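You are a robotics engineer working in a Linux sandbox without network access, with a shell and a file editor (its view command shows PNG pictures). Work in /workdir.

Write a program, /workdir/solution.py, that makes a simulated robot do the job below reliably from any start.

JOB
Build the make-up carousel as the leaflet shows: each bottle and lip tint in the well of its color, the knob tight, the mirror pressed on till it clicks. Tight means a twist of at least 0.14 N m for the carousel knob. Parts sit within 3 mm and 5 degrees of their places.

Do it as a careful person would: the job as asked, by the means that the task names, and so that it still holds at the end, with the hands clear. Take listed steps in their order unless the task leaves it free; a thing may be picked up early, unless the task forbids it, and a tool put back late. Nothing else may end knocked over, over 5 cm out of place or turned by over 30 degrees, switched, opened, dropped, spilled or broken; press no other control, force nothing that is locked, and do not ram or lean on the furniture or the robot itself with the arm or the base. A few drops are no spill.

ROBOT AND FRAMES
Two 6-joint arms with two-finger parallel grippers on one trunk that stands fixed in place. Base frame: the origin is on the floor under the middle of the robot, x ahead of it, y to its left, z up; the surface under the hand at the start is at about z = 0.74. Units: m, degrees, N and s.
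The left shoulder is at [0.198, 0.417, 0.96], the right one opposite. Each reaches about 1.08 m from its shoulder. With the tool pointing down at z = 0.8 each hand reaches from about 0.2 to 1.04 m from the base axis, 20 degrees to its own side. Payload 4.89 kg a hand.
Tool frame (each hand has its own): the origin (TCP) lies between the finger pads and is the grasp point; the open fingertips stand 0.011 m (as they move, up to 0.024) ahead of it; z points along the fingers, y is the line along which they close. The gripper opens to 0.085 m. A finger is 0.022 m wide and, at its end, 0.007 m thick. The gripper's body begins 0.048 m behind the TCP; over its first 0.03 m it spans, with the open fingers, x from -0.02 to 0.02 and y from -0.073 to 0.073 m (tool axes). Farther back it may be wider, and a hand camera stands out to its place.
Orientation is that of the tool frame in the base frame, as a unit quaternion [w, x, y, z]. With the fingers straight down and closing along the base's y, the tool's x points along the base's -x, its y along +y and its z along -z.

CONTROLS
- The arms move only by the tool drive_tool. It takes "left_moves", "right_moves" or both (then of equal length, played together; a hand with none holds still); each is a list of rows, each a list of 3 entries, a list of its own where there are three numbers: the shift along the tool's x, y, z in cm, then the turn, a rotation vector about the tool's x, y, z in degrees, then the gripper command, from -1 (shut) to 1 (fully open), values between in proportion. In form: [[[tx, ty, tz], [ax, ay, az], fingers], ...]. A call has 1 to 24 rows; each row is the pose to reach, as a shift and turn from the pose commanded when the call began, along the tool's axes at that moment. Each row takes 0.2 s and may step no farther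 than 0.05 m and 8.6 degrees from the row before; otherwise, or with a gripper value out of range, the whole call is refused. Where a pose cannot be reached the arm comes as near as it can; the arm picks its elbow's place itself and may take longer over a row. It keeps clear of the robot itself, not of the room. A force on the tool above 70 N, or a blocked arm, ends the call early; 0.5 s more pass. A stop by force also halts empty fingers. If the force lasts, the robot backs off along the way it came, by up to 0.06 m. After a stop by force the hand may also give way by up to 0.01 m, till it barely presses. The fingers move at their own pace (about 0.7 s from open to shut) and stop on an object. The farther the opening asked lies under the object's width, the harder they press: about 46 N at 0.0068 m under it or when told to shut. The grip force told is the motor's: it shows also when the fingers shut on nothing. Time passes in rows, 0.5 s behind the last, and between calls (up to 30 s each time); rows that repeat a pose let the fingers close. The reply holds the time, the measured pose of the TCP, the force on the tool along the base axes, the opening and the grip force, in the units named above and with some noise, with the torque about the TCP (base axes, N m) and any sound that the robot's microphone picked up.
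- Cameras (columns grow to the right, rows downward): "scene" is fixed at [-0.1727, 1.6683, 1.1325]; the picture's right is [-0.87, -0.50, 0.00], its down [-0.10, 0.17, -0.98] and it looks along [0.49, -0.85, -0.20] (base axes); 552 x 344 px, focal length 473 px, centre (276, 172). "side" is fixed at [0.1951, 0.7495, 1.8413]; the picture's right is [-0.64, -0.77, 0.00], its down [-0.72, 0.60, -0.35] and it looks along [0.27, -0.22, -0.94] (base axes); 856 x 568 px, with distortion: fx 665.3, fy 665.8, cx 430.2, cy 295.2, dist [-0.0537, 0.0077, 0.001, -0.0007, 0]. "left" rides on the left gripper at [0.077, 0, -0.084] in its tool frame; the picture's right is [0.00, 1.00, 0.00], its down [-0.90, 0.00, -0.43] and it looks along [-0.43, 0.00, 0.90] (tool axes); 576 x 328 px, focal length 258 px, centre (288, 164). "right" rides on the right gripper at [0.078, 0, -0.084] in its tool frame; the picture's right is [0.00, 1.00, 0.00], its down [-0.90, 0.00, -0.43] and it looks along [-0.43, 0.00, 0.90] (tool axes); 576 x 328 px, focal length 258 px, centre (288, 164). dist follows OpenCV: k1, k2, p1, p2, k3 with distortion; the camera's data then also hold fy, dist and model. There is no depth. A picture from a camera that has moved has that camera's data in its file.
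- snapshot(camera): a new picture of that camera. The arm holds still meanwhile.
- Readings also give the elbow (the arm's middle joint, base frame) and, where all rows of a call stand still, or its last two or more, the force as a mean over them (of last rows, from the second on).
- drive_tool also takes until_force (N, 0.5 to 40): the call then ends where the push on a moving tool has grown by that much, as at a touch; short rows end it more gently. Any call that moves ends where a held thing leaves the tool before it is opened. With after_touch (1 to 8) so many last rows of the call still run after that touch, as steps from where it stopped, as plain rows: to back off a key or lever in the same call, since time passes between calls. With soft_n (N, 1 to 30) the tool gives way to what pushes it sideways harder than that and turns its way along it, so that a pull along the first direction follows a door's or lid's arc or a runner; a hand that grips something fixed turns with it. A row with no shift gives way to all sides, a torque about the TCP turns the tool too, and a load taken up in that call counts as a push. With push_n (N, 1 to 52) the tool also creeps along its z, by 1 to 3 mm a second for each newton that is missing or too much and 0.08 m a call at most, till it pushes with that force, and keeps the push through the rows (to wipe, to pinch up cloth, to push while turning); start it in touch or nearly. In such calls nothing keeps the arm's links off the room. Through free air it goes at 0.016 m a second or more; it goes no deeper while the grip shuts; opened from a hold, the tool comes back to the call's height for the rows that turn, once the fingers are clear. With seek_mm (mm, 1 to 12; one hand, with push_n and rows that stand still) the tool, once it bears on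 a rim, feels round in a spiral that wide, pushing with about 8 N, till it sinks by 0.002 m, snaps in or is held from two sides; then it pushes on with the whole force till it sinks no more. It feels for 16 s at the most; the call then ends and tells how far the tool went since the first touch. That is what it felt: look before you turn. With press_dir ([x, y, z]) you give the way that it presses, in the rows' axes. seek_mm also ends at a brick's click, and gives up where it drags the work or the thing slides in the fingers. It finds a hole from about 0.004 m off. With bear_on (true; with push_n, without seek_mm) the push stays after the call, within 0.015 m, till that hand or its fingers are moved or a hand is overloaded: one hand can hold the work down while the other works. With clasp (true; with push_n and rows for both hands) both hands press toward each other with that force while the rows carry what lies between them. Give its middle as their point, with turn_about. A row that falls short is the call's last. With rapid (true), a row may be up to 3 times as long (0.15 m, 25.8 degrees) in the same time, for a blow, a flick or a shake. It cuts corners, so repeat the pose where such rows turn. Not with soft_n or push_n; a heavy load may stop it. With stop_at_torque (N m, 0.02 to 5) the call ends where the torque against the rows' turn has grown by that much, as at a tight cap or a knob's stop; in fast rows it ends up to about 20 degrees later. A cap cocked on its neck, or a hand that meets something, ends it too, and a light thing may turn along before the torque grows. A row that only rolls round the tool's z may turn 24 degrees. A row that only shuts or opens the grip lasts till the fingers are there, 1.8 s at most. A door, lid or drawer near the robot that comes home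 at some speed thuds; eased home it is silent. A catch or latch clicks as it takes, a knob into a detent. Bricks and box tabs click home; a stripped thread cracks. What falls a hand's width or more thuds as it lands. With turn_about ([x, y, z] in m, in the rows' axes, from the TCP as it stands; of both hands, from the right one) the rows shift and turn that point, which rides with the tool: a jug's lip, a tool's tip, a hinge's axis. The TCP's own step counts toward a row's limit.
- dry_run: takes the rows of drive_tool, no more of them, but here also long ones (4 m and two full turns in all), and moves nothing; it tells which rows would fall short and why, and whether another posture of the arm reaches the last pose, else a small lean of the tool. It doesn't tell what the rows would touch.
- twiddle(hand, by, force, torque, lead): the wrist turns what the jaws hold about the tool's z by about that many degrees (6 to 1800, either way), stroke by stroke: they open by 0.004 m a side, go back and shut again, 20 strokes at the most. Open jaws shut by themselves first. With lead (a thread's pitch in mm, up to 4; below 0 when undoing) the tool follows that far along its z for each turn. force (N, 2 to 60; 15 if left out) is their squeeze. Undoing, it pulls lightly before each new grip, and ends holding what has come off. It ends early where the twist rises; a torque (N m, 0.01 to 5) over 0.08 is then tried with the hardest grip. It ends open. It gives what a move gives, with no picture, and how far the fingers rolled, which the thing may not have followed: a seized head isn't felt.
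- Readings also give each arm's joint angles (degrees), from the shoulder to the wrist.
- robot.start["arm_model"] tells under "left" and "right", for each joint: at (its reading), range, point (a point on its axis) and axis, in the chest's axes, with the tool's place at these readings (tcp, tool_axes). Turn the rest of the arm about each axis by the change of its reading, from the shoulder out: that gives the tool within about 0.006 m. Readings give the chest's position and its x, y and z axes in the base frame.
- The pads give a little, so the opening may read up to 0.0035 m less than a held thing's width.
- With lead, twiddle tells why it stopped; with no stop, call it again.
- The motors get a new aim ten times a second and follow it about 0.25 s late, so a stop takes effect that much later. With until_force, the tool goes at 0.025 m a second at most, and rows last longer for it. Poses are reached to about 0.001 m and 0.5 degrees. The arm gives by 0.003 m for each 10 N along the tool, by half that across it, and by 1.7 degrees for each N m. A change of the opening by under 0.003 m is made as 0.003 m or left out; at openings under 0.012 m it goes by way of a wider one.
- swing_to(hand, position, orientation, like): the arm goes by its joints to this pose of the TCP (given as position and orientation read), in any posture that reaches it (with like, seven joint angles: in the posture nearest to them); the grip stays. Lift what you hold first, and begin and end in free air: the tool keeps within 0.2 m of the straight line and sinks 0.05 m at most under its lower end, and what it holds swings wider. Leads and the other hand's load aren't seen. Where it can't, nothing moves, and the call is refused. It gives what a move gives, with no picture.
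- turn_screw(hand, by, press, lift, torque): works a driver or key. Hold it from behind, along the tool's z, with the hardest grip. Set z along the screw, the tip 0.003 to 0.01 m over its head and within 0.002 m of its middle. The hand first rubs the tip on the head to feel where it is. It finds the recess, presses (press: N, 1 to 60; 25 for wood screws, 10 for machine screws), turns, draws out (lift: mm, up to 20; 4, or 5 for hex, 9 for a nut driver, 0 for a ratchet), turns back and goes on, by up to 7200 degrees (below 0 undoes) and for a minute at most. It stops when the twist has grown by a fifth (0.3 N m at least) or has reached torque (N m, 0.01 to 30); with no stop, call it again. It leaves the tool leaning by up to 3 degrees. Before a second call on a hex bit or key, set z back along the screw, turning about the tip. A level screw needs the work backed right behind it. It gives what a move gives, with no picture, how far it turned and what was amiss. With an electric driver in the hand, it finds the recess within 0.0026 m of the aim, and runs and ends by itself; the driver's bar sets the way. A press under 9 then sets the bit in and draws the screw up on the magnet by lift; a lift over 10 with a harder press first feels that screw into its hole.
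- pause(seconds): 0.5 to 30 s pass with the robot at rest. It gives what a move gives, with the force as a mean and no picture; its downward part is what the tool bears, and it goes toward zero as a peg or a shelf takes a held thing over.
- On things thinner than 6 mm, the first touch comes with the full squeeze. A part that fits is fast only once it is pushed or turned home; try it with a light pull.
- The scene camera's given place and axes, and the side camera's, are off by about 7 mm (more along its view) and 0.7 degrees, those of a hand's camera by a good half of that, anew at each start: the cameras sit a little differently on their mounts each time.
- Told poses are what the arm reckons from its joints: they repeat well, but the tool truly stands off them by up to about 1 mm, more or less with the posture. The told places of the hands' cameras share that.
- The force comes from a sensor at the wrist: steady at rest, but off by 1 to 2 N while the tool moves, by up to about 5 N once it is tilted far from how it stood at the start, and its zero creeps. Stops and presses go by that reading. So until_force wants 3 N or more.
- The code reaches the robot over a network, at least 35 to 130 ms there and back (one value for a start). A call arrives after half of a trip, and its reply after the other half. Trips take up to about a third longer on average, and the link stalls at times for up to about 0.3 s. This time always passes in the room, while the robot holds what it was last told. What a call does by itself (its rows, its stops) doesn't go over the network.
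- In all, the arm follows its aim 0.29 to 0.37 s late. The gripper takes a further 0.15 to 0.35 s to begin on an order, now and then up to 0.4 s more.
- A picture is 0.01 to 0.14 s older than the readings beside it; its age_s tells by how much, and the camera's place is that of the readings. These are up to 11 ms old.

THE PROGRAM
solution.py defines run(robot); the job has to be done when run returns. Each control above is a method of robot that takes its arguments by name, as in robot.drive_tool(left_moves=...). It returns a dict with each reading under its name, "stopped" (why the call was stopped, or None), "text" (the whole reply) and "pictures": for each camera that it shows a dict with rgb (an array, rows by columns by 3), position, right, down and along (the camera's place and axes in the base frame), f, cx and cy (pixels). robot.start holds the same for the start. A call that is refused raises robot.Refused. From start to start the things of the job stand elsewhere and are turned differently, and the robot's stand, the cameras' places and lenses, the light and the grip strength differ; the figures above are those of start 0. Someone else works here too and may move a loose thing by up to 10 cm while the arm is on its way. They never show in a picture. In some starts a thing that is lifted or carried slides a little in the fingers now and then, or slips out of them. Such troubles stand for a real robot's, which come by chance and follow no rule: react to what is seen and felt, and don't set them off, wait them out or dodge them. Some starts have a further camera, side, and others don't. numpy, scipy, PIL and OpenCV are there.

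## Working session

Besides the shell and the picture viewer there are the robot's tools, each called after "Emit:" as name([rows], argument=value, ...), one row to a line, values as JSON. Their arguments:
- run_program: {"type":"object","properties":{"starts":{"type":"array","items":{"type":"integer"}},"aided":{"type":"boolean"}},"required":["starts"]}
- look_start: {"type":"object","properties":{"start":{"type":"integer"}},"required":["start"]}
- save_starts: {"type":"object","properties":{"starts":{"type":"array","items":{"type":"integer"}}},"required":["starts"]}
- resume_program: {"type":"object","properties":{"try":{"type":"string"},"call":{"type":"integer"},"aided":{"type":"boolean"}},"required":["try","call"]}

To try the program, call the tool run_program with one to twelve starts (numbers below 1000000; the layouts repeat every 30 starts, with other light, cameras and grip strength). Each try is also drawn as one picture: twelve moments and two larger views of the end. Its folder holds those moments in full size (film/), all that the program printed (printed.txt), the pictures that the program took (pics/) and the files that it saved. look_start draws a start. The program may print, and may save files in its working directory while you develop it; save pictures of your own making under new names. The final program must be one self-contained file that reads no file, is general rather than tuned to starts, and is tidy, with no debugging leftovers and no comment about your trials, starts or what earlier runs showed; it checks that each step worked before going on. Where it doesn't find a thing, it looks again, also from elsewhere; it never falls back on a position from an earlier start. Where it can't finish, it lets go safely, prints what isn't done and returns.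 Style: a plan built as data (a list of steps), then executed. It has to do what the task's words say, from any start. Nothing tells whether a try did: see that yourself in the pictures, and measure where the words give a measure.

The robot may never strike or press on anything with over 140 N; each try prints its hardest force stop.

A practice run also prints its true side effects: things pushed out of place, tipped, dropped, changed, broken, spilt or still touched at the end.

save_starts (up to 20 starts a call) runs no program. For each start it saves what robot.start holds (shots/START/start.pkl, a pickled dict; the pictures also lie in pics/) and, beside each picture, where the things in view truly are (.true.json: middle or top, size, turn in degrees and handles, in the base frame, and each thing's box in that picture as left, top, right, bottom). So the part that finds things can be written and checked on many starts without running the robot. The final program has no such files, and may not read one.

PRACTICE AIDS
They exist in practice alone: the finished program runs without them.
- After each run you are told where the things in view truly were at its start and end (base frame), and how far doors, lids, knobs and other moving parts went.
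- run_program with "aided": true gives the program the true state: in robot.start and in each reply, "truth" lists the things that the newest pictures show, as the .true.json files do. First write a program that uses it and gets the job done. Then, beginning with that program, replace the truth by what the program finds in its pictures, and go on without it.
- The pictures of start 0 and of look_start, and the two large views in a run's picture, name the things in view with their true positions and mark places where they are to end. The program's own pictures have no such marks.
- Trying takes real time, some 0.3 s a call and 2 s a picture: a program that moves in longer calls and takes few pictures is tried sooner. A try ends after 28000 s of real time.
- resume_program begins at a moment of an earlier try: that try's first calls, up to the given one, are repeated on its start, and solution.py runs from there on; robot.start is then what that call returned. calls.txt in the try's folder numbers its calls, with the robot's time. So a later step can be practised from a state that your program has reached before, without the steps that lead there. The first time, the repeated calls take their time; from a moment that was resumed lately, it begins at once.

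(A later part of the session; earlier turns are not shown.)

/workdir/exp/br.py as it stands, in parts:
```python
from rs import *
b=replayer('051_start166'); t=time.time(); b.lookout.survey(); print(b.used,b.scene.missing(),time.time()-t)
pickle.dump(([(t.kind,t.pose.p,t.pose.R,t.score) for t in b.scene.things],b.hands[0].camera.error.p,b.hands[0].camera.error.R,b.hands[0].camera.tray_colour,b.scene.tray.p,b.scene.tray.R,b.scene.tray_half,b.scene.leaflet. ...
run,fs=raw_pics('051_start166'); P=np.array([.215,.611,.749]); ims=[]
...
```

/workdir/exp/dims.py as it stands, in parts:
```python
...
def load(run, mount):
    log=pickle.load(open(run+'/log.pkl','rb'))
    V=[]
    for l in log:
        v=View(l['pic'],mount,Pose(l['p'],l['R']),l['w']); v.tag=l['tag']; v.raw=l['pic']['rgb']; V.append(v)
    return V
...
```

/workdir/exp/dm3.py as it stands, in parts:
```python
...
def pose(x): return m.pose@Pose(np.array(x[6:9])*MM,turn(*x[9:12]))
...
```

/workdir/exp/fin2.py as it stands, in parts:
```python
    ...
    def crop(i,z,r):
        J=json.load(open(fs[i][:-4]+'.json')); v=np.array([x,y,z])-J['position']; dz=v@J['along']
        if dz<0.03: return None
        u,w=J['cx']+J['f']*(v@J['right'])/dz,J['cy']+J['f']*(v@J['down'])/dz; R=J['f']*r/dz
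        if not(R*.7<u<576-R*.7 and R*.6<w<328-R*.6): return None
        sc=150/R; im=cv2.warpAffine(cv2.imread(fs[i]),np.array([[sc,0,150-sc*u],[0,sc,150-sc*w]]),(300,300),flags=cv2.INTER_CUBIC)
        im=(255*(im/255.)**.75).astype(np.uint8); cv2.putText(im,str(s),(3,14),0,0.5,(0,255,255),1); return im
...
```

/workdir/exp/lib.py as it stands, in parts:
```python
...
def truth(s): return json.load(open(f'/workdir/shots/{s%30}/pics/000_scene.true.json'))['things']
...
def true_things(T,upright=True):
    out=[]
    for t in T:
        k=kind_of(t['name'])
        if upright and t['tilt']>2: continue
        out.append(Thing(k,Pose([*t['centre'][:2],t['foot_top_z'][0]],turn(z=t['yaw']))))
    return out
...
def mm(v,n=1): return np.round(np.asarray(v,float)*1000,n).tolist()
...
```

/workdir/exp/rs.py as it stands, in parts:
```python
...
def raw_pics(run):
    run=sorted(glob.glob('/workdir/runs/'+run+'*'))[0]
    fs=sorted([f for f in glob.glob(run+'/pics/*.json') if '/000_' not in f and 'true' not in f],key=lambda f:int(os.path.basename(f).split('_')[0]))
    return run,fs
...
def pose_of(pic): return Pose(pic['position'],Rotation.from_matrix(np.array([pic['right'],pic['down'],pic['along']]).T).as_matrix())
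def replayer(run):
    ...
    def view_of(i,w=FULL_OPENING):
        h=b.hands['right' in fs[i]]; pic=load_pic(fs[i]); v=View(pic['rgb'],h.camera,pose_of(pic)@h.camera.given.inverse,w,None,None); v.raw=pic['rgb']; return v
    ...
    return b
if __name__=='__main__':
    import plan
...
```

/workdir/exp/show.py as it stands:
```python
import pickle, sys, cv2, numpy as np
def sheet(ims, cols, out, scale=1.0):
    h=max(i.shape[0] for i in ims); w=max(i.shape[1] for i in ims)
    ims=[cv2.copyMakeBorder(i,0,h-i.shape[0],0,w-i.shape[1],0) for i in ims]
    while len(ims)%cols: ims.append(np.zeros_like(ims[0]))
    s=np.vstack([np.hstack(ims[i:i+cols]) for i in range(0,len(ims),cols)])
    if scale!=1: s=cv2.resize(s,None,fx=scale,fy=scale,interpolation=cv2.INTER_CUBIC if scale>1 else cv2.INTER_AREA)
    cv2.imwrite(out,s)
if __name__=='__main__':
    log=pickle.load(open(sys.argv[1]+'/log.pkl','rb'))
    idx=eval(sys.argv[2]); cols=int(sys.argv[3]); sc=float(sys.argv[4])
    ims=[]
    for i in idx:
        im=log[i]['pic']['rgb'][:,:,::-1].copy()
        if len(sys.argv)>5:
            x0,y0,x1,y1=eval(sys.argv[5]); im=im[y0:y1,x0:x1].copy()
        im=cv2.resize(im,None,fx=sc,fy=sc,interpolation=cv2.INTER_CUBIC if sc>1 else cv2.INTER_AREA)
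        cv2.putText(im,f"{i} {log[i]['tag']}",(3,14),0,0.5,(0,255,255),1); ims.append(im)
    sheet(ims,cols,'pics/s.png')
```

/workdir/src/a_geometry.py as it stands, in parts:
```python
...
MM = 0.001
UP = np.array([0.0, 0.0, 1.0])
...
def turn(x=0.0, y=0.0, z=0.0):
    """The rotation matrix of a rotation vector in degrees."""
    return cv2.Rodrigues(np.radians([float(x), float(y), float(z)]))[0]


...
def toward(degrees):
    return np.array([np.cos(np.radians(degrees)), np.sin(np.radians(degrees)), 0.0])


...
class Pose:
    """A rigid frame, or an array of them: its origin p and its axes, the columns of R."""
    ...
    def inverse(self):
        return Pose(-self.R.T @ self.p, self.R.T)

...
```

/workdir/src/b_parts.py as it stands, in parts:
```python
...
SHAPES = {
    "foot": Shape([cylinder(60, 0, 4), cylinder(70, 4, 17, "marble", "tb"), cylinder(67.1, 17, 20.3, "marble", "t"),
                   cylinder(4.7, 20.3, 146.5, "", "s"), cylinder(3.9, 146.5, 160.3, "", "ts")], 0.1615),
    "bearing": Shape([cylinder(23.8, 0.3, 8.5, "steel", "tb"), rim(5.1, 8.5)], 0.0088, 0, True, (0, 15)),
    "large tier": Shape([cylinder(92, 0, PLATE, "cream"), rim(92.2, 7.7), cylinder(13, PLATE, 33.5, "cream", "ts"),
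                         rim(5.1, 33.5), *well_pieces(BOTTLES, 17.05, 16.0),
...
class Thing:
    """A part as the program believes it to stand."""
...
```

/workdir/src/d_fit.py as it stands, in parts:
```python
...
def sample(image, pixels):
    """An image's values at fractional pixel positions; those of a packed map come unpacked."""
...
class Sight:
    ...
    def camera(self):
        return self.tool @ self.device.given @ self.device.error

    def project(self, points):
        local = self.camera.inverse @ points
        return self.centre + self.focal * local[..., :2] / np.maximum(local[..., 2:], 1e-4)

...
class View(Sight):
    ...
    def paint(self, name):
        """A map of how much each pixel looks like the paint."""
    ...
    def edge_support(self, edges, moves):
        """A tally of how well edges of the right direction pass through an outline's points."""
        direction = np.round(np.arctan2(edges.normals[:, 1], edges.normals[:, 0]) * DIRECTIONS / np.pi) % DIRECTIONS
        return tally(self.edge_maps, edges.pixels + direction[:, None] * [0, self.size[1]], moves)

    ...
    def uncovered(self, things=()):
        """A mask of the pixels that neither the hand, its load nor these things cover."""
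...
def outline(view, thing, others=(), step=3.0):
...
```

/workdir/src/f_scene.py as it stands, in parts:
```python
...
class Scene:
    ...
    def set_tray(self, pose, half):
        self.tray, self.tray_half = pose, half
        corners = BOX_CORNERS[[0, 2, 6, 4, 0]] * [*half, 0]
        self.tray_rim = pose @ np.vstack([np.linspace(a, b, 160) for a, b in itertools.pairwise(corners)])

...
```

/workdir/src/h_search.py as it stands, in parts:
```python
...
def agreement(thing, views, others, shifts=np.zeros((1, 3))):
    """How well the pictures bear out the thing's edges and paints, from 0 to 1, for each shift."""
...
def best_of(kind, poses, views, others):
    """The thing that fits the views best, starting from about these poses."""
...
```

View /workdir/pics/a.png

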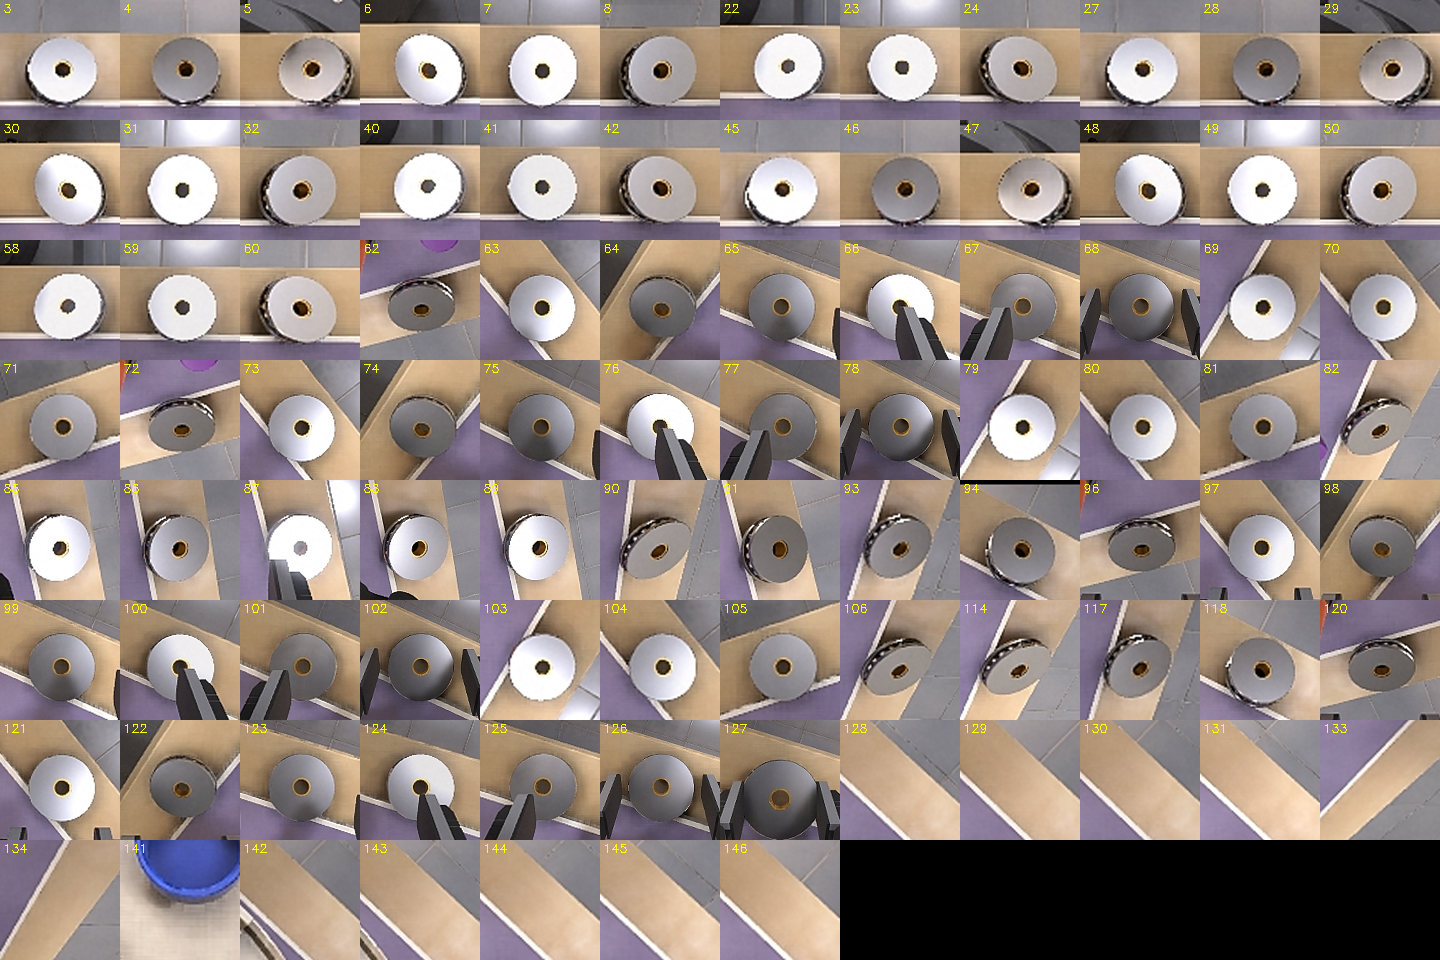

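```bash
cd /workdir/exp && export OMP_NUM_THREADS=1 OPENBLAS_NUM_THREADS=1; cat > br2.py <<'E'
from rs import *
def setup():
    b=replayer('051_start166'); T,ep,eR,tc,tp,tR,th,lf=pickle.load(open('/workdir/pics/s166.pkl','rb'))
    sc=b.scene; sc.things=[Thing(k,Pose(p,R),s) for k,p,R,s in T]; c=b.hands[0].camera; c.error=Pose(ep,eR); c.tray_colour=tc
    sc.set_tray(Pose(tp,tR),th); sc.leaflet=KDTree(lf); return b
if __name__=='__main__':
    b=setup(); sc=b.scene; print(mm(b.hands[0].camera.error.p),[(t.kind[:6],round(float(t.score),2)) for t in sc.things])
    V=[b.view_of(i) for i in (62,63,64)]
    t=best_of('bearing',[Pose([.215,.611,.749],turn(y=a))@Pose(-SHAPES['bearing'].middle) for a in (-8,-12,-16)],V,sc.things); print(mm(t.middle),t.pose.tilt,t.score)
    ims=[]
    for i,w in [(3,85),(4,85),(7,85),(8,85),(23,85),(62,85),(63,85),(64,85),(65,60),(66,60),(67,60),(68,60),(127,48)]:
        v=b.view_of(i,w*MM); e=outline(v,t,[o.placed for o in sc.things]); s=v.edge_support(e,np.zeros((1,2)))
        px=v.project(t.pose@np.array([toward(a)*r*MM+UP*8.5*MM for a in range(0,360,15) for r in (10,15,20)]))
        c=sample(v.colour.astype(np.float32),px)
        print(i,'score %.2f edge %.2f paint %.2f spill %.2f'%(agreement(t,[v],sc.things)[0],s[0,0]/s[1,0],sample(v.paint('steel'),px).mean(),sample(v.paint('steel'),v.project(t.pose@np.array([toward(a)*28*MM+UP*8*MM for a in range(0,360,15)]))).mean()),np.round(np.median(c,0),2),np.round(v.device.tray_colour,2))
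        ims.append(crop(v,t,sc.things,size=200))
    sheet(ims,7,'/workdir/pics/a.png')
E
python3 br2.py
```

```text
[0.8, -5.6, -8.3] [('large ', 0.79), ('foot', 0.7), ('small ', 0.66), ('divide', 0.8), ('rack', 0.0), ('divide', 0.79), ('rack', 0.0), ('divide', 0.78), ('rack', 0.0), ('purple', 0.87), ('teal b', 0.88), ('yellow', 0.85), ('blue b', 0.83), ('divide', 0.78), ('rack', 0.0), ('spacer', 0.84), ('pink t', 0.82), ('washer', 0.75), ('pedest', 0.0), ('red bo', 0.78), ('brown ', 0.76), ('mirror', 0.76), ('orange', 0.72), ('knob', 0.71), ('cup', 0.69), ('cup', 0.58)]
[215.7, 611.4, 749.0] 10.526752462519596 0.6990343764350518
3 score 0.51 edge 0.80 paint 0.34 spill 0.57 [-0.13 -0.16  0.68] [0.13 0.2  4.8 ]
4 score 0.77 edge 0.77 paint 0.91 spill 0.25 [-0.08 -0.19  0.07] [0.12 0.22 4.91]
7 score 0.65 edge 0.86 paint 0.45 spill 0.24 [-0.13 -0.2   0.73] [0.13 0.21 4.83]
8 score 0.76 edge 0.80 paint 0.74 spill 0.15 [-0.1  -0.19  0.39] [0.13 0.21 4.77]
23 score 0.72 edge 0.86 paint 0.54 spill 0.32 [-0.12 -0.21  0.75] [0.13 0.21 4.77]
62 score 0.71 edge 0.74 paint 0.98 spill 0.43 [-0.08 -0.22 -0.04] [0.12 0.21 4.77]
63 score 0.47 edge 0.88 paint 0.14 spill 0.19 [-0.14 -0.14  0.63] [0.14 0.19 4.73]
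64 score 0.79 edge 0.75 paint 0.89 spill 0.06 [-0.1  -0.2  -0.09] [0.12 0.22 4.76]
65 score 0.41 edge 0.82 paint 0.09 spill 0.22 [-0.13 -0.11  0.23] [0.15 0.16 4.61]
66 score 0.38 edge 0.76 paint 0.16 spill 0.25 [-0.14 -0.14  0.61] [0.15 0.18 4.73]
67 score 0.44 edge 0.83 paint 0.15 spill 0.27 [-0.12 -0.12  0.22] [0.16 0.15 4.63]
68 score 0.33 edge 0.83 paint 0.02 spill 0.30 [-0.14 -0.09  0.19] [0.16 0.14 4.47]
127 score 0.12 edge 0.17 paint 0.09 spill 0.23 [-0.13 -0.11  0.16] [0.16 0.14 4.48]
```

View /workdir/pics/a.png

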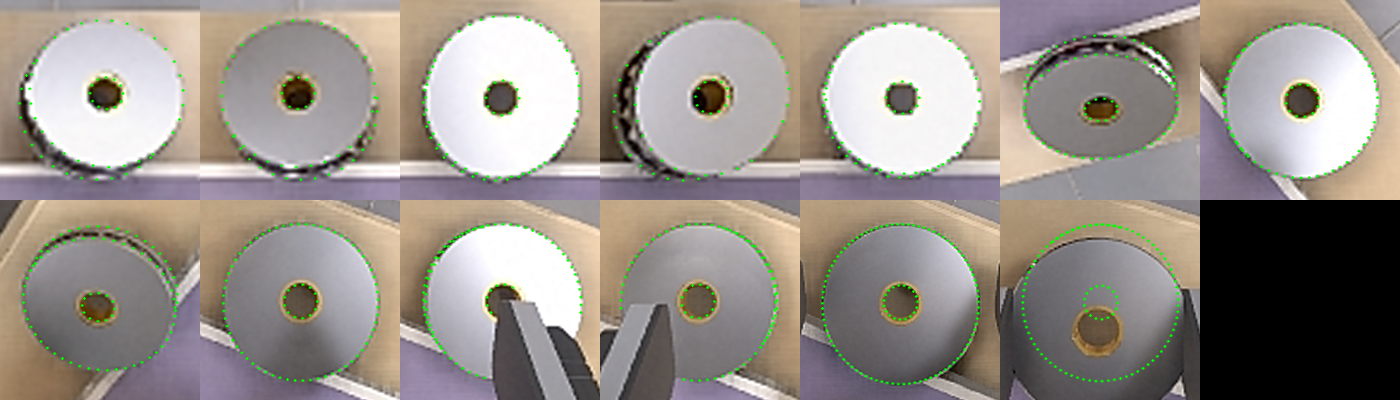

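```bash
cd /workdir && cmp solution.py old/solution_050.py && echo same && wc -l solution.py && grep -n "steel" solution.py
```

```text
same
2661 solution.py
286:        self.shiny = {piece.paint for piece in self.pieces} <= {"gold", "steel", ""}
299:    "bearing": Shape([cylinder(23.8, 0.3, 8.5, "steel", "tb"), rim(5.1, 8.5)], 0.0088, 0, True, (0, 15)),
472:    "steel": ([(-0.08, -0.20), (-0.04, -0.34)], 0.04, (-0.6, 1.2)),
1296:    white = ndimage.binary_closing(painted(views, grid, "steel")[0] > 0.55, iterations=3)
```

```bash
cd /workdir && sed -n 455,560p solution.py && cat exp/br2.py && sed -n 1285,1325p solution.py
```

```text
# ---------------------------------------------------------------------------

EDGE_CHANNELS = np.array([[0.30, 0.45, 0.15], [0.70, -0.70, 0.0], [-0.30, -0.30, 0.60]], np.float32)
FAINT_EDGE = 2.0
DIRECTIONS = 12


TRAY_COLOUR = np.array([0.10, 0.22, 4.7])

# Each paint against the tray, in logarithms: the corners of its patch of hues (red and blue
# over green), the spread about that patch, and its range of brightness.
PAINTS = {
    "tray": ([(0.0, -0.04), (0.0, 0.02)], 0.04, (-0.9, 0.4)),
    "wood": ([(0.02, -0.37), (0.11, -0.56)], 0.035, (-0.4, 0.7)),
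    "shade": ([(0.0, -0.12), (0.0, 0.04)], 0.05, (-1.6, -0.4)),
    "marble": ([(-0.06, -0.20), (-0.05, -0.27)], 0.04, (0.15, 1.2)),
    "cream": ([(-0.03, -0.29), (0.01, -0.37)], 0.04, (-0.2, 0.9)),
    "steel": ([(-0.08, -0.20), (-0.04, -0.34)], 0.04, (-0.6, 1.2)),
    "iron": ([(-0.04, -0.10), (-0.05, -0.33)], 0.04, (-1.1, -0.3)),
    "black": ([(-0.03, -0.08), (-0.04, -0.30)], 0.07, (-2.5, -0.55)),
    "rose": ([(0.19, -0.21), (0.27, -0.25)], 0.05, (-0.7, 0.7)),
    "gold": ([(0.17, -0.3), (0.26, -0.6), (0.32, -1.2), (0.2, -1.1), (0.0, -0.7), (-0.04, -0.48), (0.14, -0.5)],
             0.035, (-1.1, 1.0)),
    "red": ([(0.85, -0.2), (1.9, -0.2), (1.9, 0.05), (0.95, 0.0)], 0.09, (-1.6, -0.1)),
    "teal": ([(-0.50, -0.18), (-2.00, -0.24)], 0.12, (-1.4, 0.4)),
    "yellow": ([(0.14, -1.00), (0.13, -2.30)], 0.09, (-0.8, 0.5)),
    "blue": ([(-0.17, 0.30), (-0.55, 0.80)], 0.11, (-1.5, 0.3)),
    "pink": ([(0.45, 0.00), (0.78, 0.10)], 0.08, (-0.6, 0.7)),
    "orange": ([(0.55, -0.75), (0.70, -1.40)], 0.11, (-0.8, 0.5)),
    "purple": ([(0.38, 0.35), (0.70, 0.85)], 0.11, (-1.4, 0.4)),
    "brown": ([(0.33, -0.27), (0.47, -0.38), (0.52, -0.6), (0.36, -0.55)], 0.04, (-1.7, -0.2)),
}


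def as_map(shares):
    """Values from 0 to 1, packed into bytes."""
    return cv2.convertScaleAbs(shares, alpha=255)


def sample(image, pixels):
    """An image's values at fractional pixel positions; those of a packed map come unpacked."""
    grid = np.asarray(pixels, np.float32)
    shape = grid.shape[:-1] + image.shape[2:]
    if not grid.size:
        return np.zeros(shape)
    values = cv2.remap(image, grid.reshape(-1, *grid.shape[-2:]), None, cv2.INTER_LINEAR,
                       borderMode=cv2.BORDER_REPLICATE)
    return values.reshape(shape) * np.float32(1 / 255 if image.dtype == np.uint8 else 1)


def tally(image, pixels, moves):
    """The sum of a map over the pixels for each move of them all, beside their number."""
    sums = sample(image, pixels.astype(np.float32) + moves[:, None].astype(np.float32)).sum(1)
    return np.array([sums, np.full(len(moves), len(pixels))])


@functools.cache
def hue_chart(name):
    """How much each hue, in hundredths from -2.5 on, looks like the paint."""
    corners, spread, _ = PAINTS[name]
    outside = np.ones((500, 500), np.uint8)
    cv2.fillPoly(outside, [np.round((np.array(corners) + 2.5) * 100).astype(np.int32)], 0)
    return as_map(np.exp(-0.5 * (cv2.distanceTransform(outside, cv2.DIST_L2, 5) / (100 * spread)) ** 2))


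class Camera:
    """A hand's camera: its lens, and as they are learnt, its place on the tool and the tray's colour in it."""

    def __init__(self, picture, tool):
        axes = np.array([picture["right"], picture["down"], picture["along"]]).T
        self.given = tool.inverse @ Pose(picture["position"], Rotation.from_matrix(axes).as_matrix())
        self.error = Pose()
        self.focal = picture["f"]
        self.centre = np.array([picture["cx"], picture["cy"]]) - 0.5
        self.size = np.array(np.shape(picture["rgb"])[1::-1])
        self.tray_colour = TRAY_COLOUR
        self.calibrated = False
        self.balanced(np.asarray(picture["rgb"], np.float32))

    def balanced(self, rgb):
        """A picture's hues and brightness against the tray, whose colour is learnt anew if enough of it shows."""
        logs = np.log(rgb + 6)
        colour = np.dstack([logs[..., [0, 2]] - logs[..., 1:2], np.log(rgb.mean(2) + 6)])
        red, blue, light = np.moveaxis(colour - TRAY_COLOUR, 2, 0)
        on_tray = (np.abs(red + blue) < 0.14) & (np.abs(red - blue) < 0.35) & (light > -0.8)
        if on_tray.mean() > 0.05:
            self.tray_colour = np.median(colour[on_tray], 0)
        return colour - self.tray_colour


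class Sight:
    """What a hand's camera has before it, with the tool in some pose."""

    def __init__(self, device, tool, opening, load=None, grip=None):
        self.device, self.tool, self.load = device, tool, load
        self.focal, self.centre, self.size = device.focal, device.centre, device.size
        self.hand = [(tool, gripper_pieces(opening))] + ([(tool @ grip, load.shape.pieces)] if load else [])

    @property
    def camera(self):
        return self.tool @ self.device.given @ self.device.error

    def project(self, points):
        local = self.camera.inverse @ points
        return self.centre + self.focal * local[..., :2] / np.maximum(local[..., 2:], 1e-4)

from rs import *
def setup():
    b=replayer('051_start166'); T,ep,eR,tc,tp,tR,th,lf=pickle.load(open('/workdir/pics/s166.pkl','rb'))
    sc=b.scene; sc.things=[Thing(k,Pose(p,R),s) for k,p,R,s in T]; c=b.hands[0].camera; c.error=Pose(ep,eR); c.tray_colour=tc
    sc.set_tray(Pose(tp,tR),th); sc.leaflet=KDTree(lf); return b
if __name__=='__main__':
    b=setup(); sc=b.scene; print(mm(b.hands[0].camera.error.p),[(t.kind[:6],round(float(t.score),2)) for t in sc.things])
    V=[b.view_of(i) for i in (62,63,64)]
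    t=best_of('bearing',[Pose([.215,.611,.749],turn(y=a))@Pose(-SHAPES['bearing'].middle) for a in (-8,-12,-16)],V,sc.things); print(mm(t.middle),t.pose.tilt,t.score)
    ims=[]
    for i,w in [(3,85),(4,85),(7,85),(8,85),(23,85),(62,85),(63,85),(64,85),(65,60),(66,60),(67,60),(68,60),(127,48)]:
        v=b.view_of(i,w*MM); e=outline(v,t,[o.placed for o in sc.things]); s=v.edge_support(e,np.zeros((1,2)))
        px=v.project(t.pose@np.array([toward(a)*r*MM+UP*8.5*MM for a in range(0,360,15) for r in (10,15,20)]))
        c=sample(v.colour.astype(np.float32),px)
        print(i,'score %.2f edge %.2f paint %.2f spill %.2f'%(agreement(t,[v],sc.things)[0],s[0,0]/s[1,0],sample(v.paint('steel'),px).mean(),sample(v.paint('steel'),v.project(t.pose@np.array([toward(a)*28*MM+UP*8*MM for a in range(0,360,15)]))).mean()),np.round(np.median(c,0),2),np.round(v.device.tray_colour,2))
        ims.append(crop(v,t,sc.things,size=200))
    sheet(ims,7,'/workdir/pics/a.png')
        angle += 180
    tray, half = Pose([*centre, level], turn(z=angle)), np.array(size) / 2 + TRAY_BORDER
    around = (np.abs((tray.inverse @ grid)[..., :2]) < half + 0.02).all(-1)
    return tray, half, (seen[around] > 0).mean() > 0.95


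def find_leaflet(scene, views):
    """The ends of the leaflet's lower edge; if it isn't seen, all the room behind the tray."""
    pitch, (half_length, half_depth) = 0.003, scene.tray_half
    behind = scene.tray @ Pose([0.0, half_depth + 0.14, -TRAY_THICKNESS])
    grid = level_grid(behind, (half_length + 0.1, 0.13), pitch)
    white = ndimage.binary_closing(painted(views, grid, "steel")[0] > 0.55, iterations=3)
    region = largest_patch(white, 0.008 / pitch ** 2)
    if region is not None:
        hull = cv2.convexHull((behind.inverse @ grid[region])[:, :2].astype(np.float32))
        corners = np.pad(cv2.approxPolyDP(hull, 0.008, True)[:, 0], ((0, 0), (0, 1)))
        left, right = max(zip(corners, np.roll(corners, -1, 0)), key=lambda side: side[1][0] - side[0][0])
        if right[0] - left[0] > 0.3:
            return behind @ np.array([left + 0.02 * unit(left - right), right + 0.02 * unit(right - left)])
    return behind @ np.array([[-half_length, -0.12, 0.0], [half_length, -0.12, 0.0]])


@functools.cache
def probes(kind, up):
    """Points just inside the part, which show their piece's paint from above, and just outside, which don't."""
    shape, groups, eye = SHAPES[kind], {}, np.multiply(up, 10.0)
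    solids = Solids((Pose(), shape.pieces))
    for piece in shape.pieces:
        if piece.paint:
            skin = piece.pose.inverse @ surface_points([piece], 5 * MM)
            inside = piece.pose @ (skin * np.maximum(1 - 2 * MM / piece.half, 0.0))
            inside = inside[[bool(solids.pieces[index].paint) for index in solids.cast(eye, inside - eye)[1]]]
            outside = piece.pose @ (skin * (1 + 5 * MM / piece.half))
            outside = outside[solids.distance(outside) > 3 * MM]
            groups.setdefault((piece.paint, 1.0), []).extend(inside)
            groups.setdefault((piece.paint, -0.5), []).extend(outside)
    chance = np.random.default_rng(0)
    return {key: chance.permutation(points)[:40] for key, points in groups.items() if points}


class PaintVolume:
```

```bash
cd /workdir && cat exp/rs.py; ls; ls exp; ls runs 2>/dev/null | tail -25
```

```text
"""replay the survey of a run from its raw pictures"""
from lib import *
import os
def raw_pics(run):
    run=sorted(glob.glob('/workdir/runs/'+run+'*'))[0]
    fs=sorted([f for f in glob.glob(run+'/pics/*.json') if '/000_' not in f and 'true' not in f],key=lambda f:int(os.path.basename(f).split('_')[0]))
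    return run,fs
def load_pic(f):
    pic=json.load(open(f)); pic['rgb']=cv2.imread(f[:-5]+'.png')[:,:,::-1].copy(); return pic
def pose_of(pic): return Pose(pic['position'],Rotation.from_matrix(np.array([pic['right'],pic['down'],pic['along']]).T).as_matrix())
def replayer(run):
    run,fs=raw_pics(run); r=FakeRobot(int(run.split('start')[-1]))
    r.start=dict(r.start,pictures={s:load_pic(f'{run}/pics/000_{s}.json') for s in ('left','right')})
    b=Builder(r); b.used=0; b.views=[]
    for h in b.hands:
        h.pose=pose_of(r.start['pictures'][h.side])@CAMERA_ON_TOOL.inverse; h.camera=Camera(r.start['pictures'][h.side],h.pose)
    def view_of(i,w=FULL_OPENING):
        h=b.hands['right' in fs[i]]; pic=load_pic(fs[i]); v=View(pic['rgb'],h.camera,pose_of(pic)@h.camera.given.inverse,w,None,None); v.raw=pic['rgb']; return v
    def view(self,target,*a,**k):
        v=view_of(b.used); px=v.project(target)
        if np.linalg.norm(px-(288,164))>25: return None
        b.used+=1; b.views.append(v); return v
    for h in b.hands: h.view=view.__get__(h)
    b.view_of=view_of
    return b
if __name__=='__main__':
    import plan
    b=replayer(sys.argv[1]); b.lookout.survey(); print(b.used,mm(b.scene.leaflet.data[[0,44]],0))
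    print([(t.kind,mm(t.middle,0),round(t.pose.tilt),round(float(t.score),2)) for t in b.scene.things], b.scene.missing())
    log=[]
    for step in PLAN[:int(sys.argv[2])]: plan.simulate(b,step,log)
    print('\n'.join(l for c,t,l in log))
__pycache__
build.sh
dev.json
exp
lg
old
pics
runs
shots
sm
solution.py
src
start0
br.py
br2.py
c1.py
c2.py
c3.py
c4.py
c5.py
chk.py
cr.py
d1.py
d2.py
d3.py
d4.py
det.py
dev.py
dims.py
dm.py
dm2.py
dm3.py
dm4.py
dv.py
e1.py
e2.py
e3.py
e3b.py
e4.py
e5.py
fc.py
fin.py
fin2.py
fl.py
fx.py
g.py
h1.py
h2.py
h3.py
k1.py
lib.py
m1.py
mem.py
mem2.py
ms.py
ov.py
plan.py
pm.py
q.py
r1.py
r2.py
rs.py
show.py
sub.py
t1.py
t126.py
t2.py
t3.py
t4.py
v6.py
x.py
x_dry.py
x_wrist.py
xbase.py
y1.py
049_start145
049_start146
049_start147
049_start148
049_start149
050_start150
050_start151
050_start152
050_start153
050_start154
050_start155
050_start156
050_start157
050_start158
050_start159
051_start160
051_start161
051_start162
051_start163
051_start164
051_start165
051_start166
051_start167
051_start168
051_start169
```

```bash
cd /workdir && cat exp/lib.py | head -90; ls runs/051_start166 | head; ls runs/051_start166/pics | wc -l; ls runs/049_start145/pics | wc -l; ls shots | tr '\n' ' '; cat runs/051_start166/printed.txt | head -40
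```

```text
import pickle,sys,glob,json,time
for f in sorted(glob.glob('/workdir/src/*.py')): exec(compile(open(f).read(),f,'exec'))
from show import sheet
class FakeRobot:
    class Refused(Exception): pass
    def __init__(s,n): s.start=pickle.load(open(f'/workdir/shots/{n%30}/start.pkl','rb'))
def truth(s): return json.load(open(f'/workdir/shots/{s%30}/pics/000_scene.true.json'))['things']
def runlog(s): return pickle.load(open(sorted(glob.glob(f'/workdir/runs/0*_start{s}/log.pkl'))[-1],'rb'))
def views_of(log,mounts=None):
    mounts=mounts or {'left':Pose(),'right':Pose()}; V=[]
    for l in log:
        v=View(l['pic'],Camera(mounts[l['cam']]),Pose(l['p'],l['R']),l['w']); v.tag=l['tag']; v.cam=l['cam']; v.raw=l['pic']['rgb']; V.append(v)
    return V
def pic_log(run):
    out=[]
    for f in sorted(glob.glob(run+'/pics/*.png')):
        n,cam=f.split('/')[-1][:-4].split('_')
        if n=='000' or cam not in('left','right'): continue
        pic=json.load(open(f[:-4]+'.json')); pic['rgb']=cv2.imread(f)[:,:,::-1].copy()
        ax=Rotation.from_matrix(np.array([pic['right'],pic['down'],pic['along']]).T).as_matrix()
        tool=Pose(pic['position'],ax)@CAMERA_ON_TOOL.inverse
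        out.append(dict(cam=cam,pic=pic,p=tool.p,R=tool.R,w=0.085,tag=''))
    return out
def survey_log(s):
    run=sorted(glob.glob(f'/workdir/runs/00[78]_start{s}'))[-1]; L=pic_log(run)
    k=0
    for l in L:
        if l['pic']['position'][2]>1.22: l['tag']='wide'
        else: l['tag']='survey' if k<8 else 'calib'; k+=1
    return L
STARTS=[0,2,4,5,6,7,8,9,10,12,13,15,16,17,25]
def scene_of(V):
    sc=Scene(); sc.set_tray(*find_tray([v for v in V if v.cam=='left'],sc.level)[:2]); sc.set_leaflet(*find_leaflet(sc,[v for v in V if v.cam=='left'])); return sc
def ortho(V,frame,half,pitch,z=0.0):
    g=level_grid(frame.raised(z),half,pitch); acc=np.zeros(g.shape); W=np.zeros(g.shape[:2])
    for v in V:
        px=v.project(g); w=v.contains(px)*(sample(v.uncovered(),px)>0.99)*unit(v.camera.p-g)[...,2]**60+1e-30
        b=w>W; acc[b]=sample(v.raw.astype(np.float32),px)[b]; W[b]=w[b]
    return acc[::-1,:,::-1].astype(np.uint8).copy()
NAMES={'carousel foot':'foot','turntable bearing':'bearing','large carousel tier':'large tier','carousel divider':'divider','carousel spacer':'spacer','small carousel tier':'small tier'}
def kind_of(n): return NAMES.get(n) or n.split()[0]+(' bottle' if 'lacquer' in n else ' tint')
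def true_things(T,upright=True):
    out=[]
    for t in T:
        k=kind_of(t['name'])
        if upright and t['tilt']>2: continue
        out.append(Thing(k,Pose([*t['centre'][:2],t['foot_top_z'][0]],turn(z=t['yaw']))))
    return out
def overlay(v,things,S=2,colour=(0,255,0)):
    im=cv2.resize(v.raw[:,:,::-1],None,fx=S,fy=S,interpolation=cv2.INTER_CUBIC)
    for t in things:
        e=outline(v,t,[o.placed for o in things if o is not t])
        for p in (e.pixels+0.5)*S-0.5: cv2.circle(im,(int(p[0]*16),int(p[1]*16)),12,colour,-1,cv2.LINE_AA,4)
    return im
def calibrated(s):
    p,R,T=pickle.load(open('/workdir/pics/cal.pkl','rb'))[s]
    V=views_of(survey_log(s),{'left':Pose(p,R),'right':Pose()})
    return V,[Thing(k,Pose(a,b)) for k,a,b in T]
def detected(s):
    p,R,T=pickle.load(open(f'/workdir/pics/det{s}.pkl','rb'))
    V=views_of(survey_log(s),{'left':Pose(p,R),'right':Pose()})
    return V,[Thing(k,Pose(a,b),c) for k,a,b,c in T]
def crop(v,t,others=(),S=None,size=150,draw=True,pad=1.3):
    c=v.project(t.middle); half=pad*v.focal*t.shape.extent/(v.camera.inverse@t.middle)[2]; S=size/2/half
    M=np.array([[S,0,(half-c[0])*S],[0,S,(half-c[1])*S]])
    im=cv2.warpAffine((255*(v.raw[:,:,::-1]/255.)**0.8).astype(np.uint8),M,(size,size),flags=cv2.INTER_CUBIC)
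    if draw:
        e=outline(v,t,[o.placed for o in others if o is not t])
        for p in e.pixels@M[:,:2].T+M[:,2]: cv2.circle(im,(int(p[0]*16),int(p[1]*16)),12,(0,255,0),-1,cv2.LINE_AA,4)
    return im
def crops(V,t,T=(),n=4,**k):
    ok=[v for v in V if v.contains(v.project(t.middle),12) and (v.camera.inverse@t.middle)[2]>0 and outline(v,t).share>0.6]
    ok=sorted(ok,key=lambda v:np.linalg.norm(v.camera.p-t.middle))[:n]
    ims=[crop(v,t,T,**k) for v in ok]; sz=k.get('size',150)
    return ims+[np.zeros((sz,sz,3),np.uint8)]*(n-len(ims))
def mm(v,n=1): return np.round(np.asarray(v,float)*1000,n).tolist()
def builder_at(run,name):
    """A Builder without a robot, in a saved state."""
    run=sorted(glob.glob('/workdir/runs/'+run+'*'))[0]; S=pickle.load(open(f'{run}/{name}.pkl','rb'))
    b=Builder(FakeRobot(int(run.split('start')[-1]))); sc=b.scene
    sc.things=[Thing(k,Pose(*p),s) for k,p,s,h in S['things']]
    for t,x in zip(sc.things,S['things']): t.host=None if x[3] is None else sc.things[x[3]]
    sc.set_tray(Pose(*S['tray'][0]),S['tray'][1]); sc.leaflet=KDTree(S['leaflet'])
    for h,(m,c,cal,asked,load,grip,pose,w) in zip(b.hands,S['hands']):
        h.camera.given,h.camera.error,h.camera.tray_colour,h.camera.calibrated,h.asked=Pose(*m[0]),Pose(*m[1]),c,cal,asked
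        h.load,h.grip,h.pose,h.opening=None if load is None else sc.things[load],grip and Pose(*grip),Pose(*pose),w
    return b
calls.txt
film
film.png
pics
printed.txt
solution.py
724
528
0 1 10 11 12 13 14 15 16 17 18 19 2 20 21 22 23 24 25 26 27 28 29 3 4 5 6 7 8 9 Trying again: the bearing is nowhere to be seen.
Trying again: the bearing is no longer where it was.
Trying again: the bearing is no longer where it was.
Trying again: the bearing is no longer where it was.
Trying again: the bearing is no longer where it was.
Trying again: the bearing is no longer where it was.
The knob is tight at 0.22 N m.
The carousel is built, and the mirror has clicked.
```

```bash
cd /workdir/exp && cat > br3.py <<'E'
from rs import *
out={}
for run in sorted(glob.glob('/workdir/runs/04[69]_start*')+glob.glob('/workdir/runs/05[01]_start*')):
    name=os.path.basename(run); s=int(name.split('start')[1])
    try: b=replayer(name)
    except Exception as e: print(name,e); continue
    T=true_things(truth(s),False); t=[x for x in T if x.kind=='bearing']
    if not t: print(name,'none'); continue
    t=t[0]; _,fs=raw_pics(name); rows=[]
    ring=t.pose@np.array([toward(a)*r*MM+UP*8.5*MM for a in range(0,360,15) for r in (10,14,18)])
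    for i in range(min(len(fs),70)):
        pic=json.load(open(fs[i])); P=pose_of(pic); l=P.inverse@t.middle
        if l[2]<0.05 or l[2]>0.45 or abs(l[0]/l[2])>1.0 or abs(l[1]/l[2])>0.55: continue
        v=b.view_of(i); px=v.project(ring)
        if sample(v.uncovered(),px).mean()<0.99: continue
        c=np.median(sample(v.colour.astype(np.float32),px),0)
        rows.append([i,l[2],*c,sample(v.paint('steel'),px).mean(),sample(v.paint('tray'),px).mean()])
    rows=np.array(rows); out[s]=rows
    print(s,len(rows),' '.join('%d:(%.2f,%.2f,%.1f)%.1f'%(r[0],r[2],r[3],r[4],r[5]) for r in rows[[0,len(rows)//3,2*len(rows)//3,-1]]),flush=True)
pickle.dump(out,open('/workdir/pics/br3.pkl','wb'))
E
time python br3.py
```

```text
130 17 5:(-0.07,-0.25,0.2)0.8 18:(-0.08,-0.23,0.4)0.8 24:(-0.10,-0.17,-0.0)0.4 29:(0.01,-0.36,0.4)0.2
131 17 5:(-0.09,-0.20,0.5)0.9 14:(-0.07,-0.26,0.2)1.0 22:(-0.05,-0.31,-0.1)1.0 68:(0.00,-0.24,0.2)0.1
132 19 5:(-0.04,-0.30,-0.2)0.9 15:(-0.06,-0.26,0.1)0.9 23:(-0.04,-0.32,0.0)1.0 65:(-0.00,-0.01,-0.1)0.0
133 17 5:(-0.10,-0.22,0.5)0.8 15:(-0.12,-0.21,0.7)0.6 31:(-0.04,-0.34,-0.1)1.0 69:(-0.01,-0.02,0.1)0.1
134 18 5:(-0.09,-0.22,0.3)0.9 18:(-0.08,-0.24,0.1)0.9 24:(-0.06,-0.31,0.0)0.9 68:(0.01,-0.01,0.1)0.0
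135 16 5:(-0.06,-0.28,-0.3)0.9 12:(-0.08,-0.24,0.0)0.9 30:(-0.01,-0.39,0.1)0.3 35:(-0.04,-0.35,-0.4)0.5
136 35 3:(-0.11,-0.18,0.7)0.7 21:(-0.10,-0.16,0.5)0.5 40:(0.05,-0.41,0.5)0.0 62:(0.00,-0.29,-1.1)0.0
137 18 5:(-0.05,-0.25,0.1)0.7 19:(-0.10,-0.19,0.5)0.7 25:(-0.03,-0.31,-0.2)0.6 63:(0.01,-0.26,0.3)0.1
138 27 2:(-0.09,-0.19,0.5)0.7 19:(-0.07,-0.23,-0.4)0.8 36:(-0.00,0.00,0.1)0.1 62:(-0.01,-0.28,-1.0)0.0
139 17 5:(-0.09,-0.21,0.3)0.9 12:(-0.08,-0.23,1.0)0.9 23:(-0.06,-0.31,0.0)0.9 46:(-0.03,-0.28,0.3)0.8
140 30 4:(-0.09,-0.21,0.4)0.8 29:(-0.05,-0.29,-0.2)0.8 48:(-0.13,-0.23,0.9)0.4 57:(-0.08,-0.20,-0.3)0.4
141 17 5:(-0.05,-0.29,-0.2)0.9 12:(-0.07,-0.25,-0.0)0.9 31:(-0.05,-0.31,-0.1)0.8 49:(0.11,-0.84,-0.1)0.2
142 12 5:(-0.09,-0.21,0.5)0.9 18:(-0.07,-0.27,0.1)1.0 22:(-0.05,-0.30,-0.2)1.0 25:(-0.07,-0.27,-0.0)0.7
143 21 5:(-0.05,-0.29,-0.1)0.9 18:(-0.05,-0.28,-0.0)0.8 25:(-0.01,-0.03,-0.1)0.3 54:(0.02,-0.21,-1.6)0.0
144 27 3:(-0.10,-0.20,0.1)0.6 27:(-0.09,-0.20,-0.2)0.9 36:(0.02,-0.39,0.4)0.1 51:(-0.01,-0.29,0.4)0.2
145 29 3:(-0.09,-0.21,0.6)0.8 19:(-0.07,-0.22,-0.4)0.9 29:(-0.01,-0.02,0.2)0.1 68:(0.01,-0.32,0.3)0.1
146 16 5:(-0.05,-0.28,-0.1)1.0 12:(-0.09,-0.21,0.4)0.9 21:(-0.06,-0.29,0.0)1.0 39:(-0.00,-0.00,0.1)0.0
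147 28 3:(-0.08,-0.24,0.3)0.7 19:(-0.13,-0.14,0.7)0.2 28:(0.05,-0.41,0.6)0.1 51:(0.04,-0.41,0.6)0.1
148 18 5:(-0.07,-0.25,0.2)0.8 18:(-0.08,-0.21,0.4)0.7 24:(-0.04,-0.28,-0.6)0.8 29:(0.03,-0.39,0.4)0.1
149 18 5:(-0.09,-0.19,0.4)0.9 18:(-0.07,-0.25,0.1)0.9 24:(-0.07,-0.28,-0.0)0.8 29:(-0.00,-0.29,0.3)0.2
150 27 3:(-0.07,-0.25,0.1)0.8 19:(-0.06,-0.29,-0.1)0.8 28:(-0.00,0.00,0.1)0.0 64:(0.00,-0.28,-1.7)0.0
151 25 5:(-0.07,-0.22,0.4)0.7 21:(-0.05,-0.28,0.0)0.9 29:(0.01,-0.23,0.3)0.1 59:(0.04,-0.40,0.6)0.1
152 14 5:(-0.07,-0.22,0.2)1.0 9:(-0.06,-0.29,-0.3)1.0 22:(-0.05,-0.31,-0.1)1.0 44:(0.01,-0.01,0.2)0.0
153 27 3:(-0.09,-0.22,0.2)0.9 19:(-0.08,-0.23,-0.0)0.9 29:(0.00,0.01,0.1)0.1 45:(-0.02,0.03,0.2)0.1
154 22 5:(-0.05,-0.26,-0.0)0.7 18:(-0.05,-0.29,-0.0)1.0 25:(-0.05,-0.27,-0.2)0.7 54:(-0.01,-0.20,-1.1)0.0
155 17 5:(-0.05,-0.27,-0.1)1.0 12:(-0.09,-0.21,0.4)1.0 21:(-0.04,-0.32,-0.2)0.9 65:(-0.00,-0.00,0.1)0.0
156 17 5:(-0.07,-0.26,0.0)1.0 12:(-0.09,-0.20,0.5)0.9 21:(-0.05,-0.30,-0.1)0.9 65:(-0.01,0.00,0.1)0.0
157 15 5:(-0.04,-0.27,0.1)0.6 12:(-0.06,-0.27,0.2)0.7 22:(-0.07,-0.23,-0.1)0.9 39:(-0.04,-0.27,0.1)0.9
158 29 3:(-0.07,-0.25,0.1)1.0 19:(-0.05,-0.31,-0.3)0.9 29:(-0.00,0.01,0.3)0.0 66:(-0.00,0.01,0.3)0.0
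159 19 5:(-0.06,-0.25,-0.0)0.7 19:(-0.07,-0.21,-0.3)0.7 25:(-0.04,-0.33,-0.3)0.8 63:(-0.03,-0.22,-1.3)0.0
160 18 5:(-0.05,-0.25,0.2)0.6 19:(-0.13,-0.16,1.1)0.2 25:(-0.06,-0.24,-0.2)0.4 41:(-0.06,-0.29,0.2)0.6
161 17 5:(-0.10,-0.19,0.6)0.9 14:(-0.07,-0.25,0.4)1.0 22:(-0.06,-0.32,-0.1)1.0 65:(-0.00,-0.03,0.1)0.1
162 21 5:(-0.05,-0.29,-0.2)0.9 18:(-0.05,-0.29,-0.1)1.0 25:(-0.05,-0.20,0.1)0.6 68:(-0.00,0.00,-0.0)0.0
163 17 5:(-0.09,-0.19,0.4)0.9 15:(-0.09,-0.24,0.7)0.9 22:(-0.05,-0.31,-0.1)0.9 65:(-0.02,-0.01,0.1)0.1
164 18 5:(-0.09,-0.20,0.4)0.8 18:(-0.06,-0.25,0.1)1.0 24:(-0.05,-0.32,-0.1)1.0 66:(0.00,-0.30,-1.2)0.0
165 16 5:(-0.05,-0.26,-0.2)0.7 12:(-0.08,-0.23,0.2)0.8 20:(-0.02,-0.38,-0.1)0.5 25:(-0.01,-0.31,-0.5)0.3
166 35 3:(-0.12,-0.17,0.6)0.4 29:(-0.03,-0.27,0.1)0.6 50:(-0.10,-0.19,0.4)0.6 69:(-0.12,-0.18,0.6)0.4
167 17 5:(-0.05,-0.27,0.1)0.7 18:(-0.08,-0.22,0.4)0.6 24:(-0.04,-0.31,-0.1)0.7 53:(-0.01,-0.03,0.0)0.1
168 27 2:(-0.11,-0.18,0.8)0.6 19:(-0.06,-0.25,-0.3)0.9 36:(-0.00,-0.01,0.1)0.1 62:(-0.01,-0.29,-1.1)0.0
169 13 5:(-0.08,-0.23,0.2)0.9 12:(-0.10,-0.23,0.9)0.9 21:(-0.05,-0.30,-0.1)0.8 25:(-0.07,-0.24,-0.1)0.7
real	1m21.923s
user	0m43.975s
sys	0m6.682s
```

```bash
cd /workdir && grep -n "PAINTS\|\.paint(" solution.py && cd exp && python - <<'E'
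import pickle,numpy as np
o=pickle.load(open('/workdir/pics/br3.pkl','rb'))
R=np.vstack([r[r[:,0]<22] for r in o.values()])
for lo,hi in [(-1,-.3),(-.3,0),(0,.3),(.3,.5),(.5,.7),(.7,.9),(.9,2)]:
    m=(R[:,4]>lo)&(R[:,4]<=hi); print(lo,hi,m.sum(),np.round(np.percentile(R[m,2],[5,50,95]),2),np.round(np.percentile(R[m,3],[5,50,95]),2),np.round(np.percentile(R[m,5],[5,50]),2))
E
```

```text
466:PAINTS = {
514:    corners, spread, _ = PAINTS[name]
583:            beyond = colour[..., 2] - np.clip(colour[..., 2], *PAINTS[name][2])
585:            self.paints[name] = as_map(likeness * (1 - self.paint("wood") / 255) if name == "gold" else likeness)
1262:        total += shown * sample(view.paint(paint), pixels)
1353:                total += shown * sample(view.paint(paint), pixels)
1407:            paints[name] += tally(view.paint(name), pixels[shown & (names == name)], moves)
1409:            spill += tally(view.paint(name), beside, moves)
-1 -0.3 50 [-0.08 -0.05 -0.03] [-0.35 -0.27 -0.21] [0.64 0.82]
-0.3 0 153 [-0.09 -0.05 -0.02] [-0.36 -0.29 -0.21] [0.57 0.88]
0 0.3 89 [-0.09 -0.07 -0.01] [-0.38 -0.25 -0.21] [0.4  0.84]
0.3 0.5 37 [-0.11 -0.09 -0.07] [-0.24 -0.21 -0.18] [0.53 0.83]
0.5 0.7 28 [-0.12 -0.1  -0.09] [-0.22 -0.2  -0.16] [0.43 0.78]
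0.7 0.9 32 [-0.14 -0.11 -0.07] [-0.27 -0.21 -0.17] [0.31 0.7 ]
0.9 2 10 [-0.13 -0.1  -0.06] [-0.25 -0.19 -0.17] [0.31 0.71]
```

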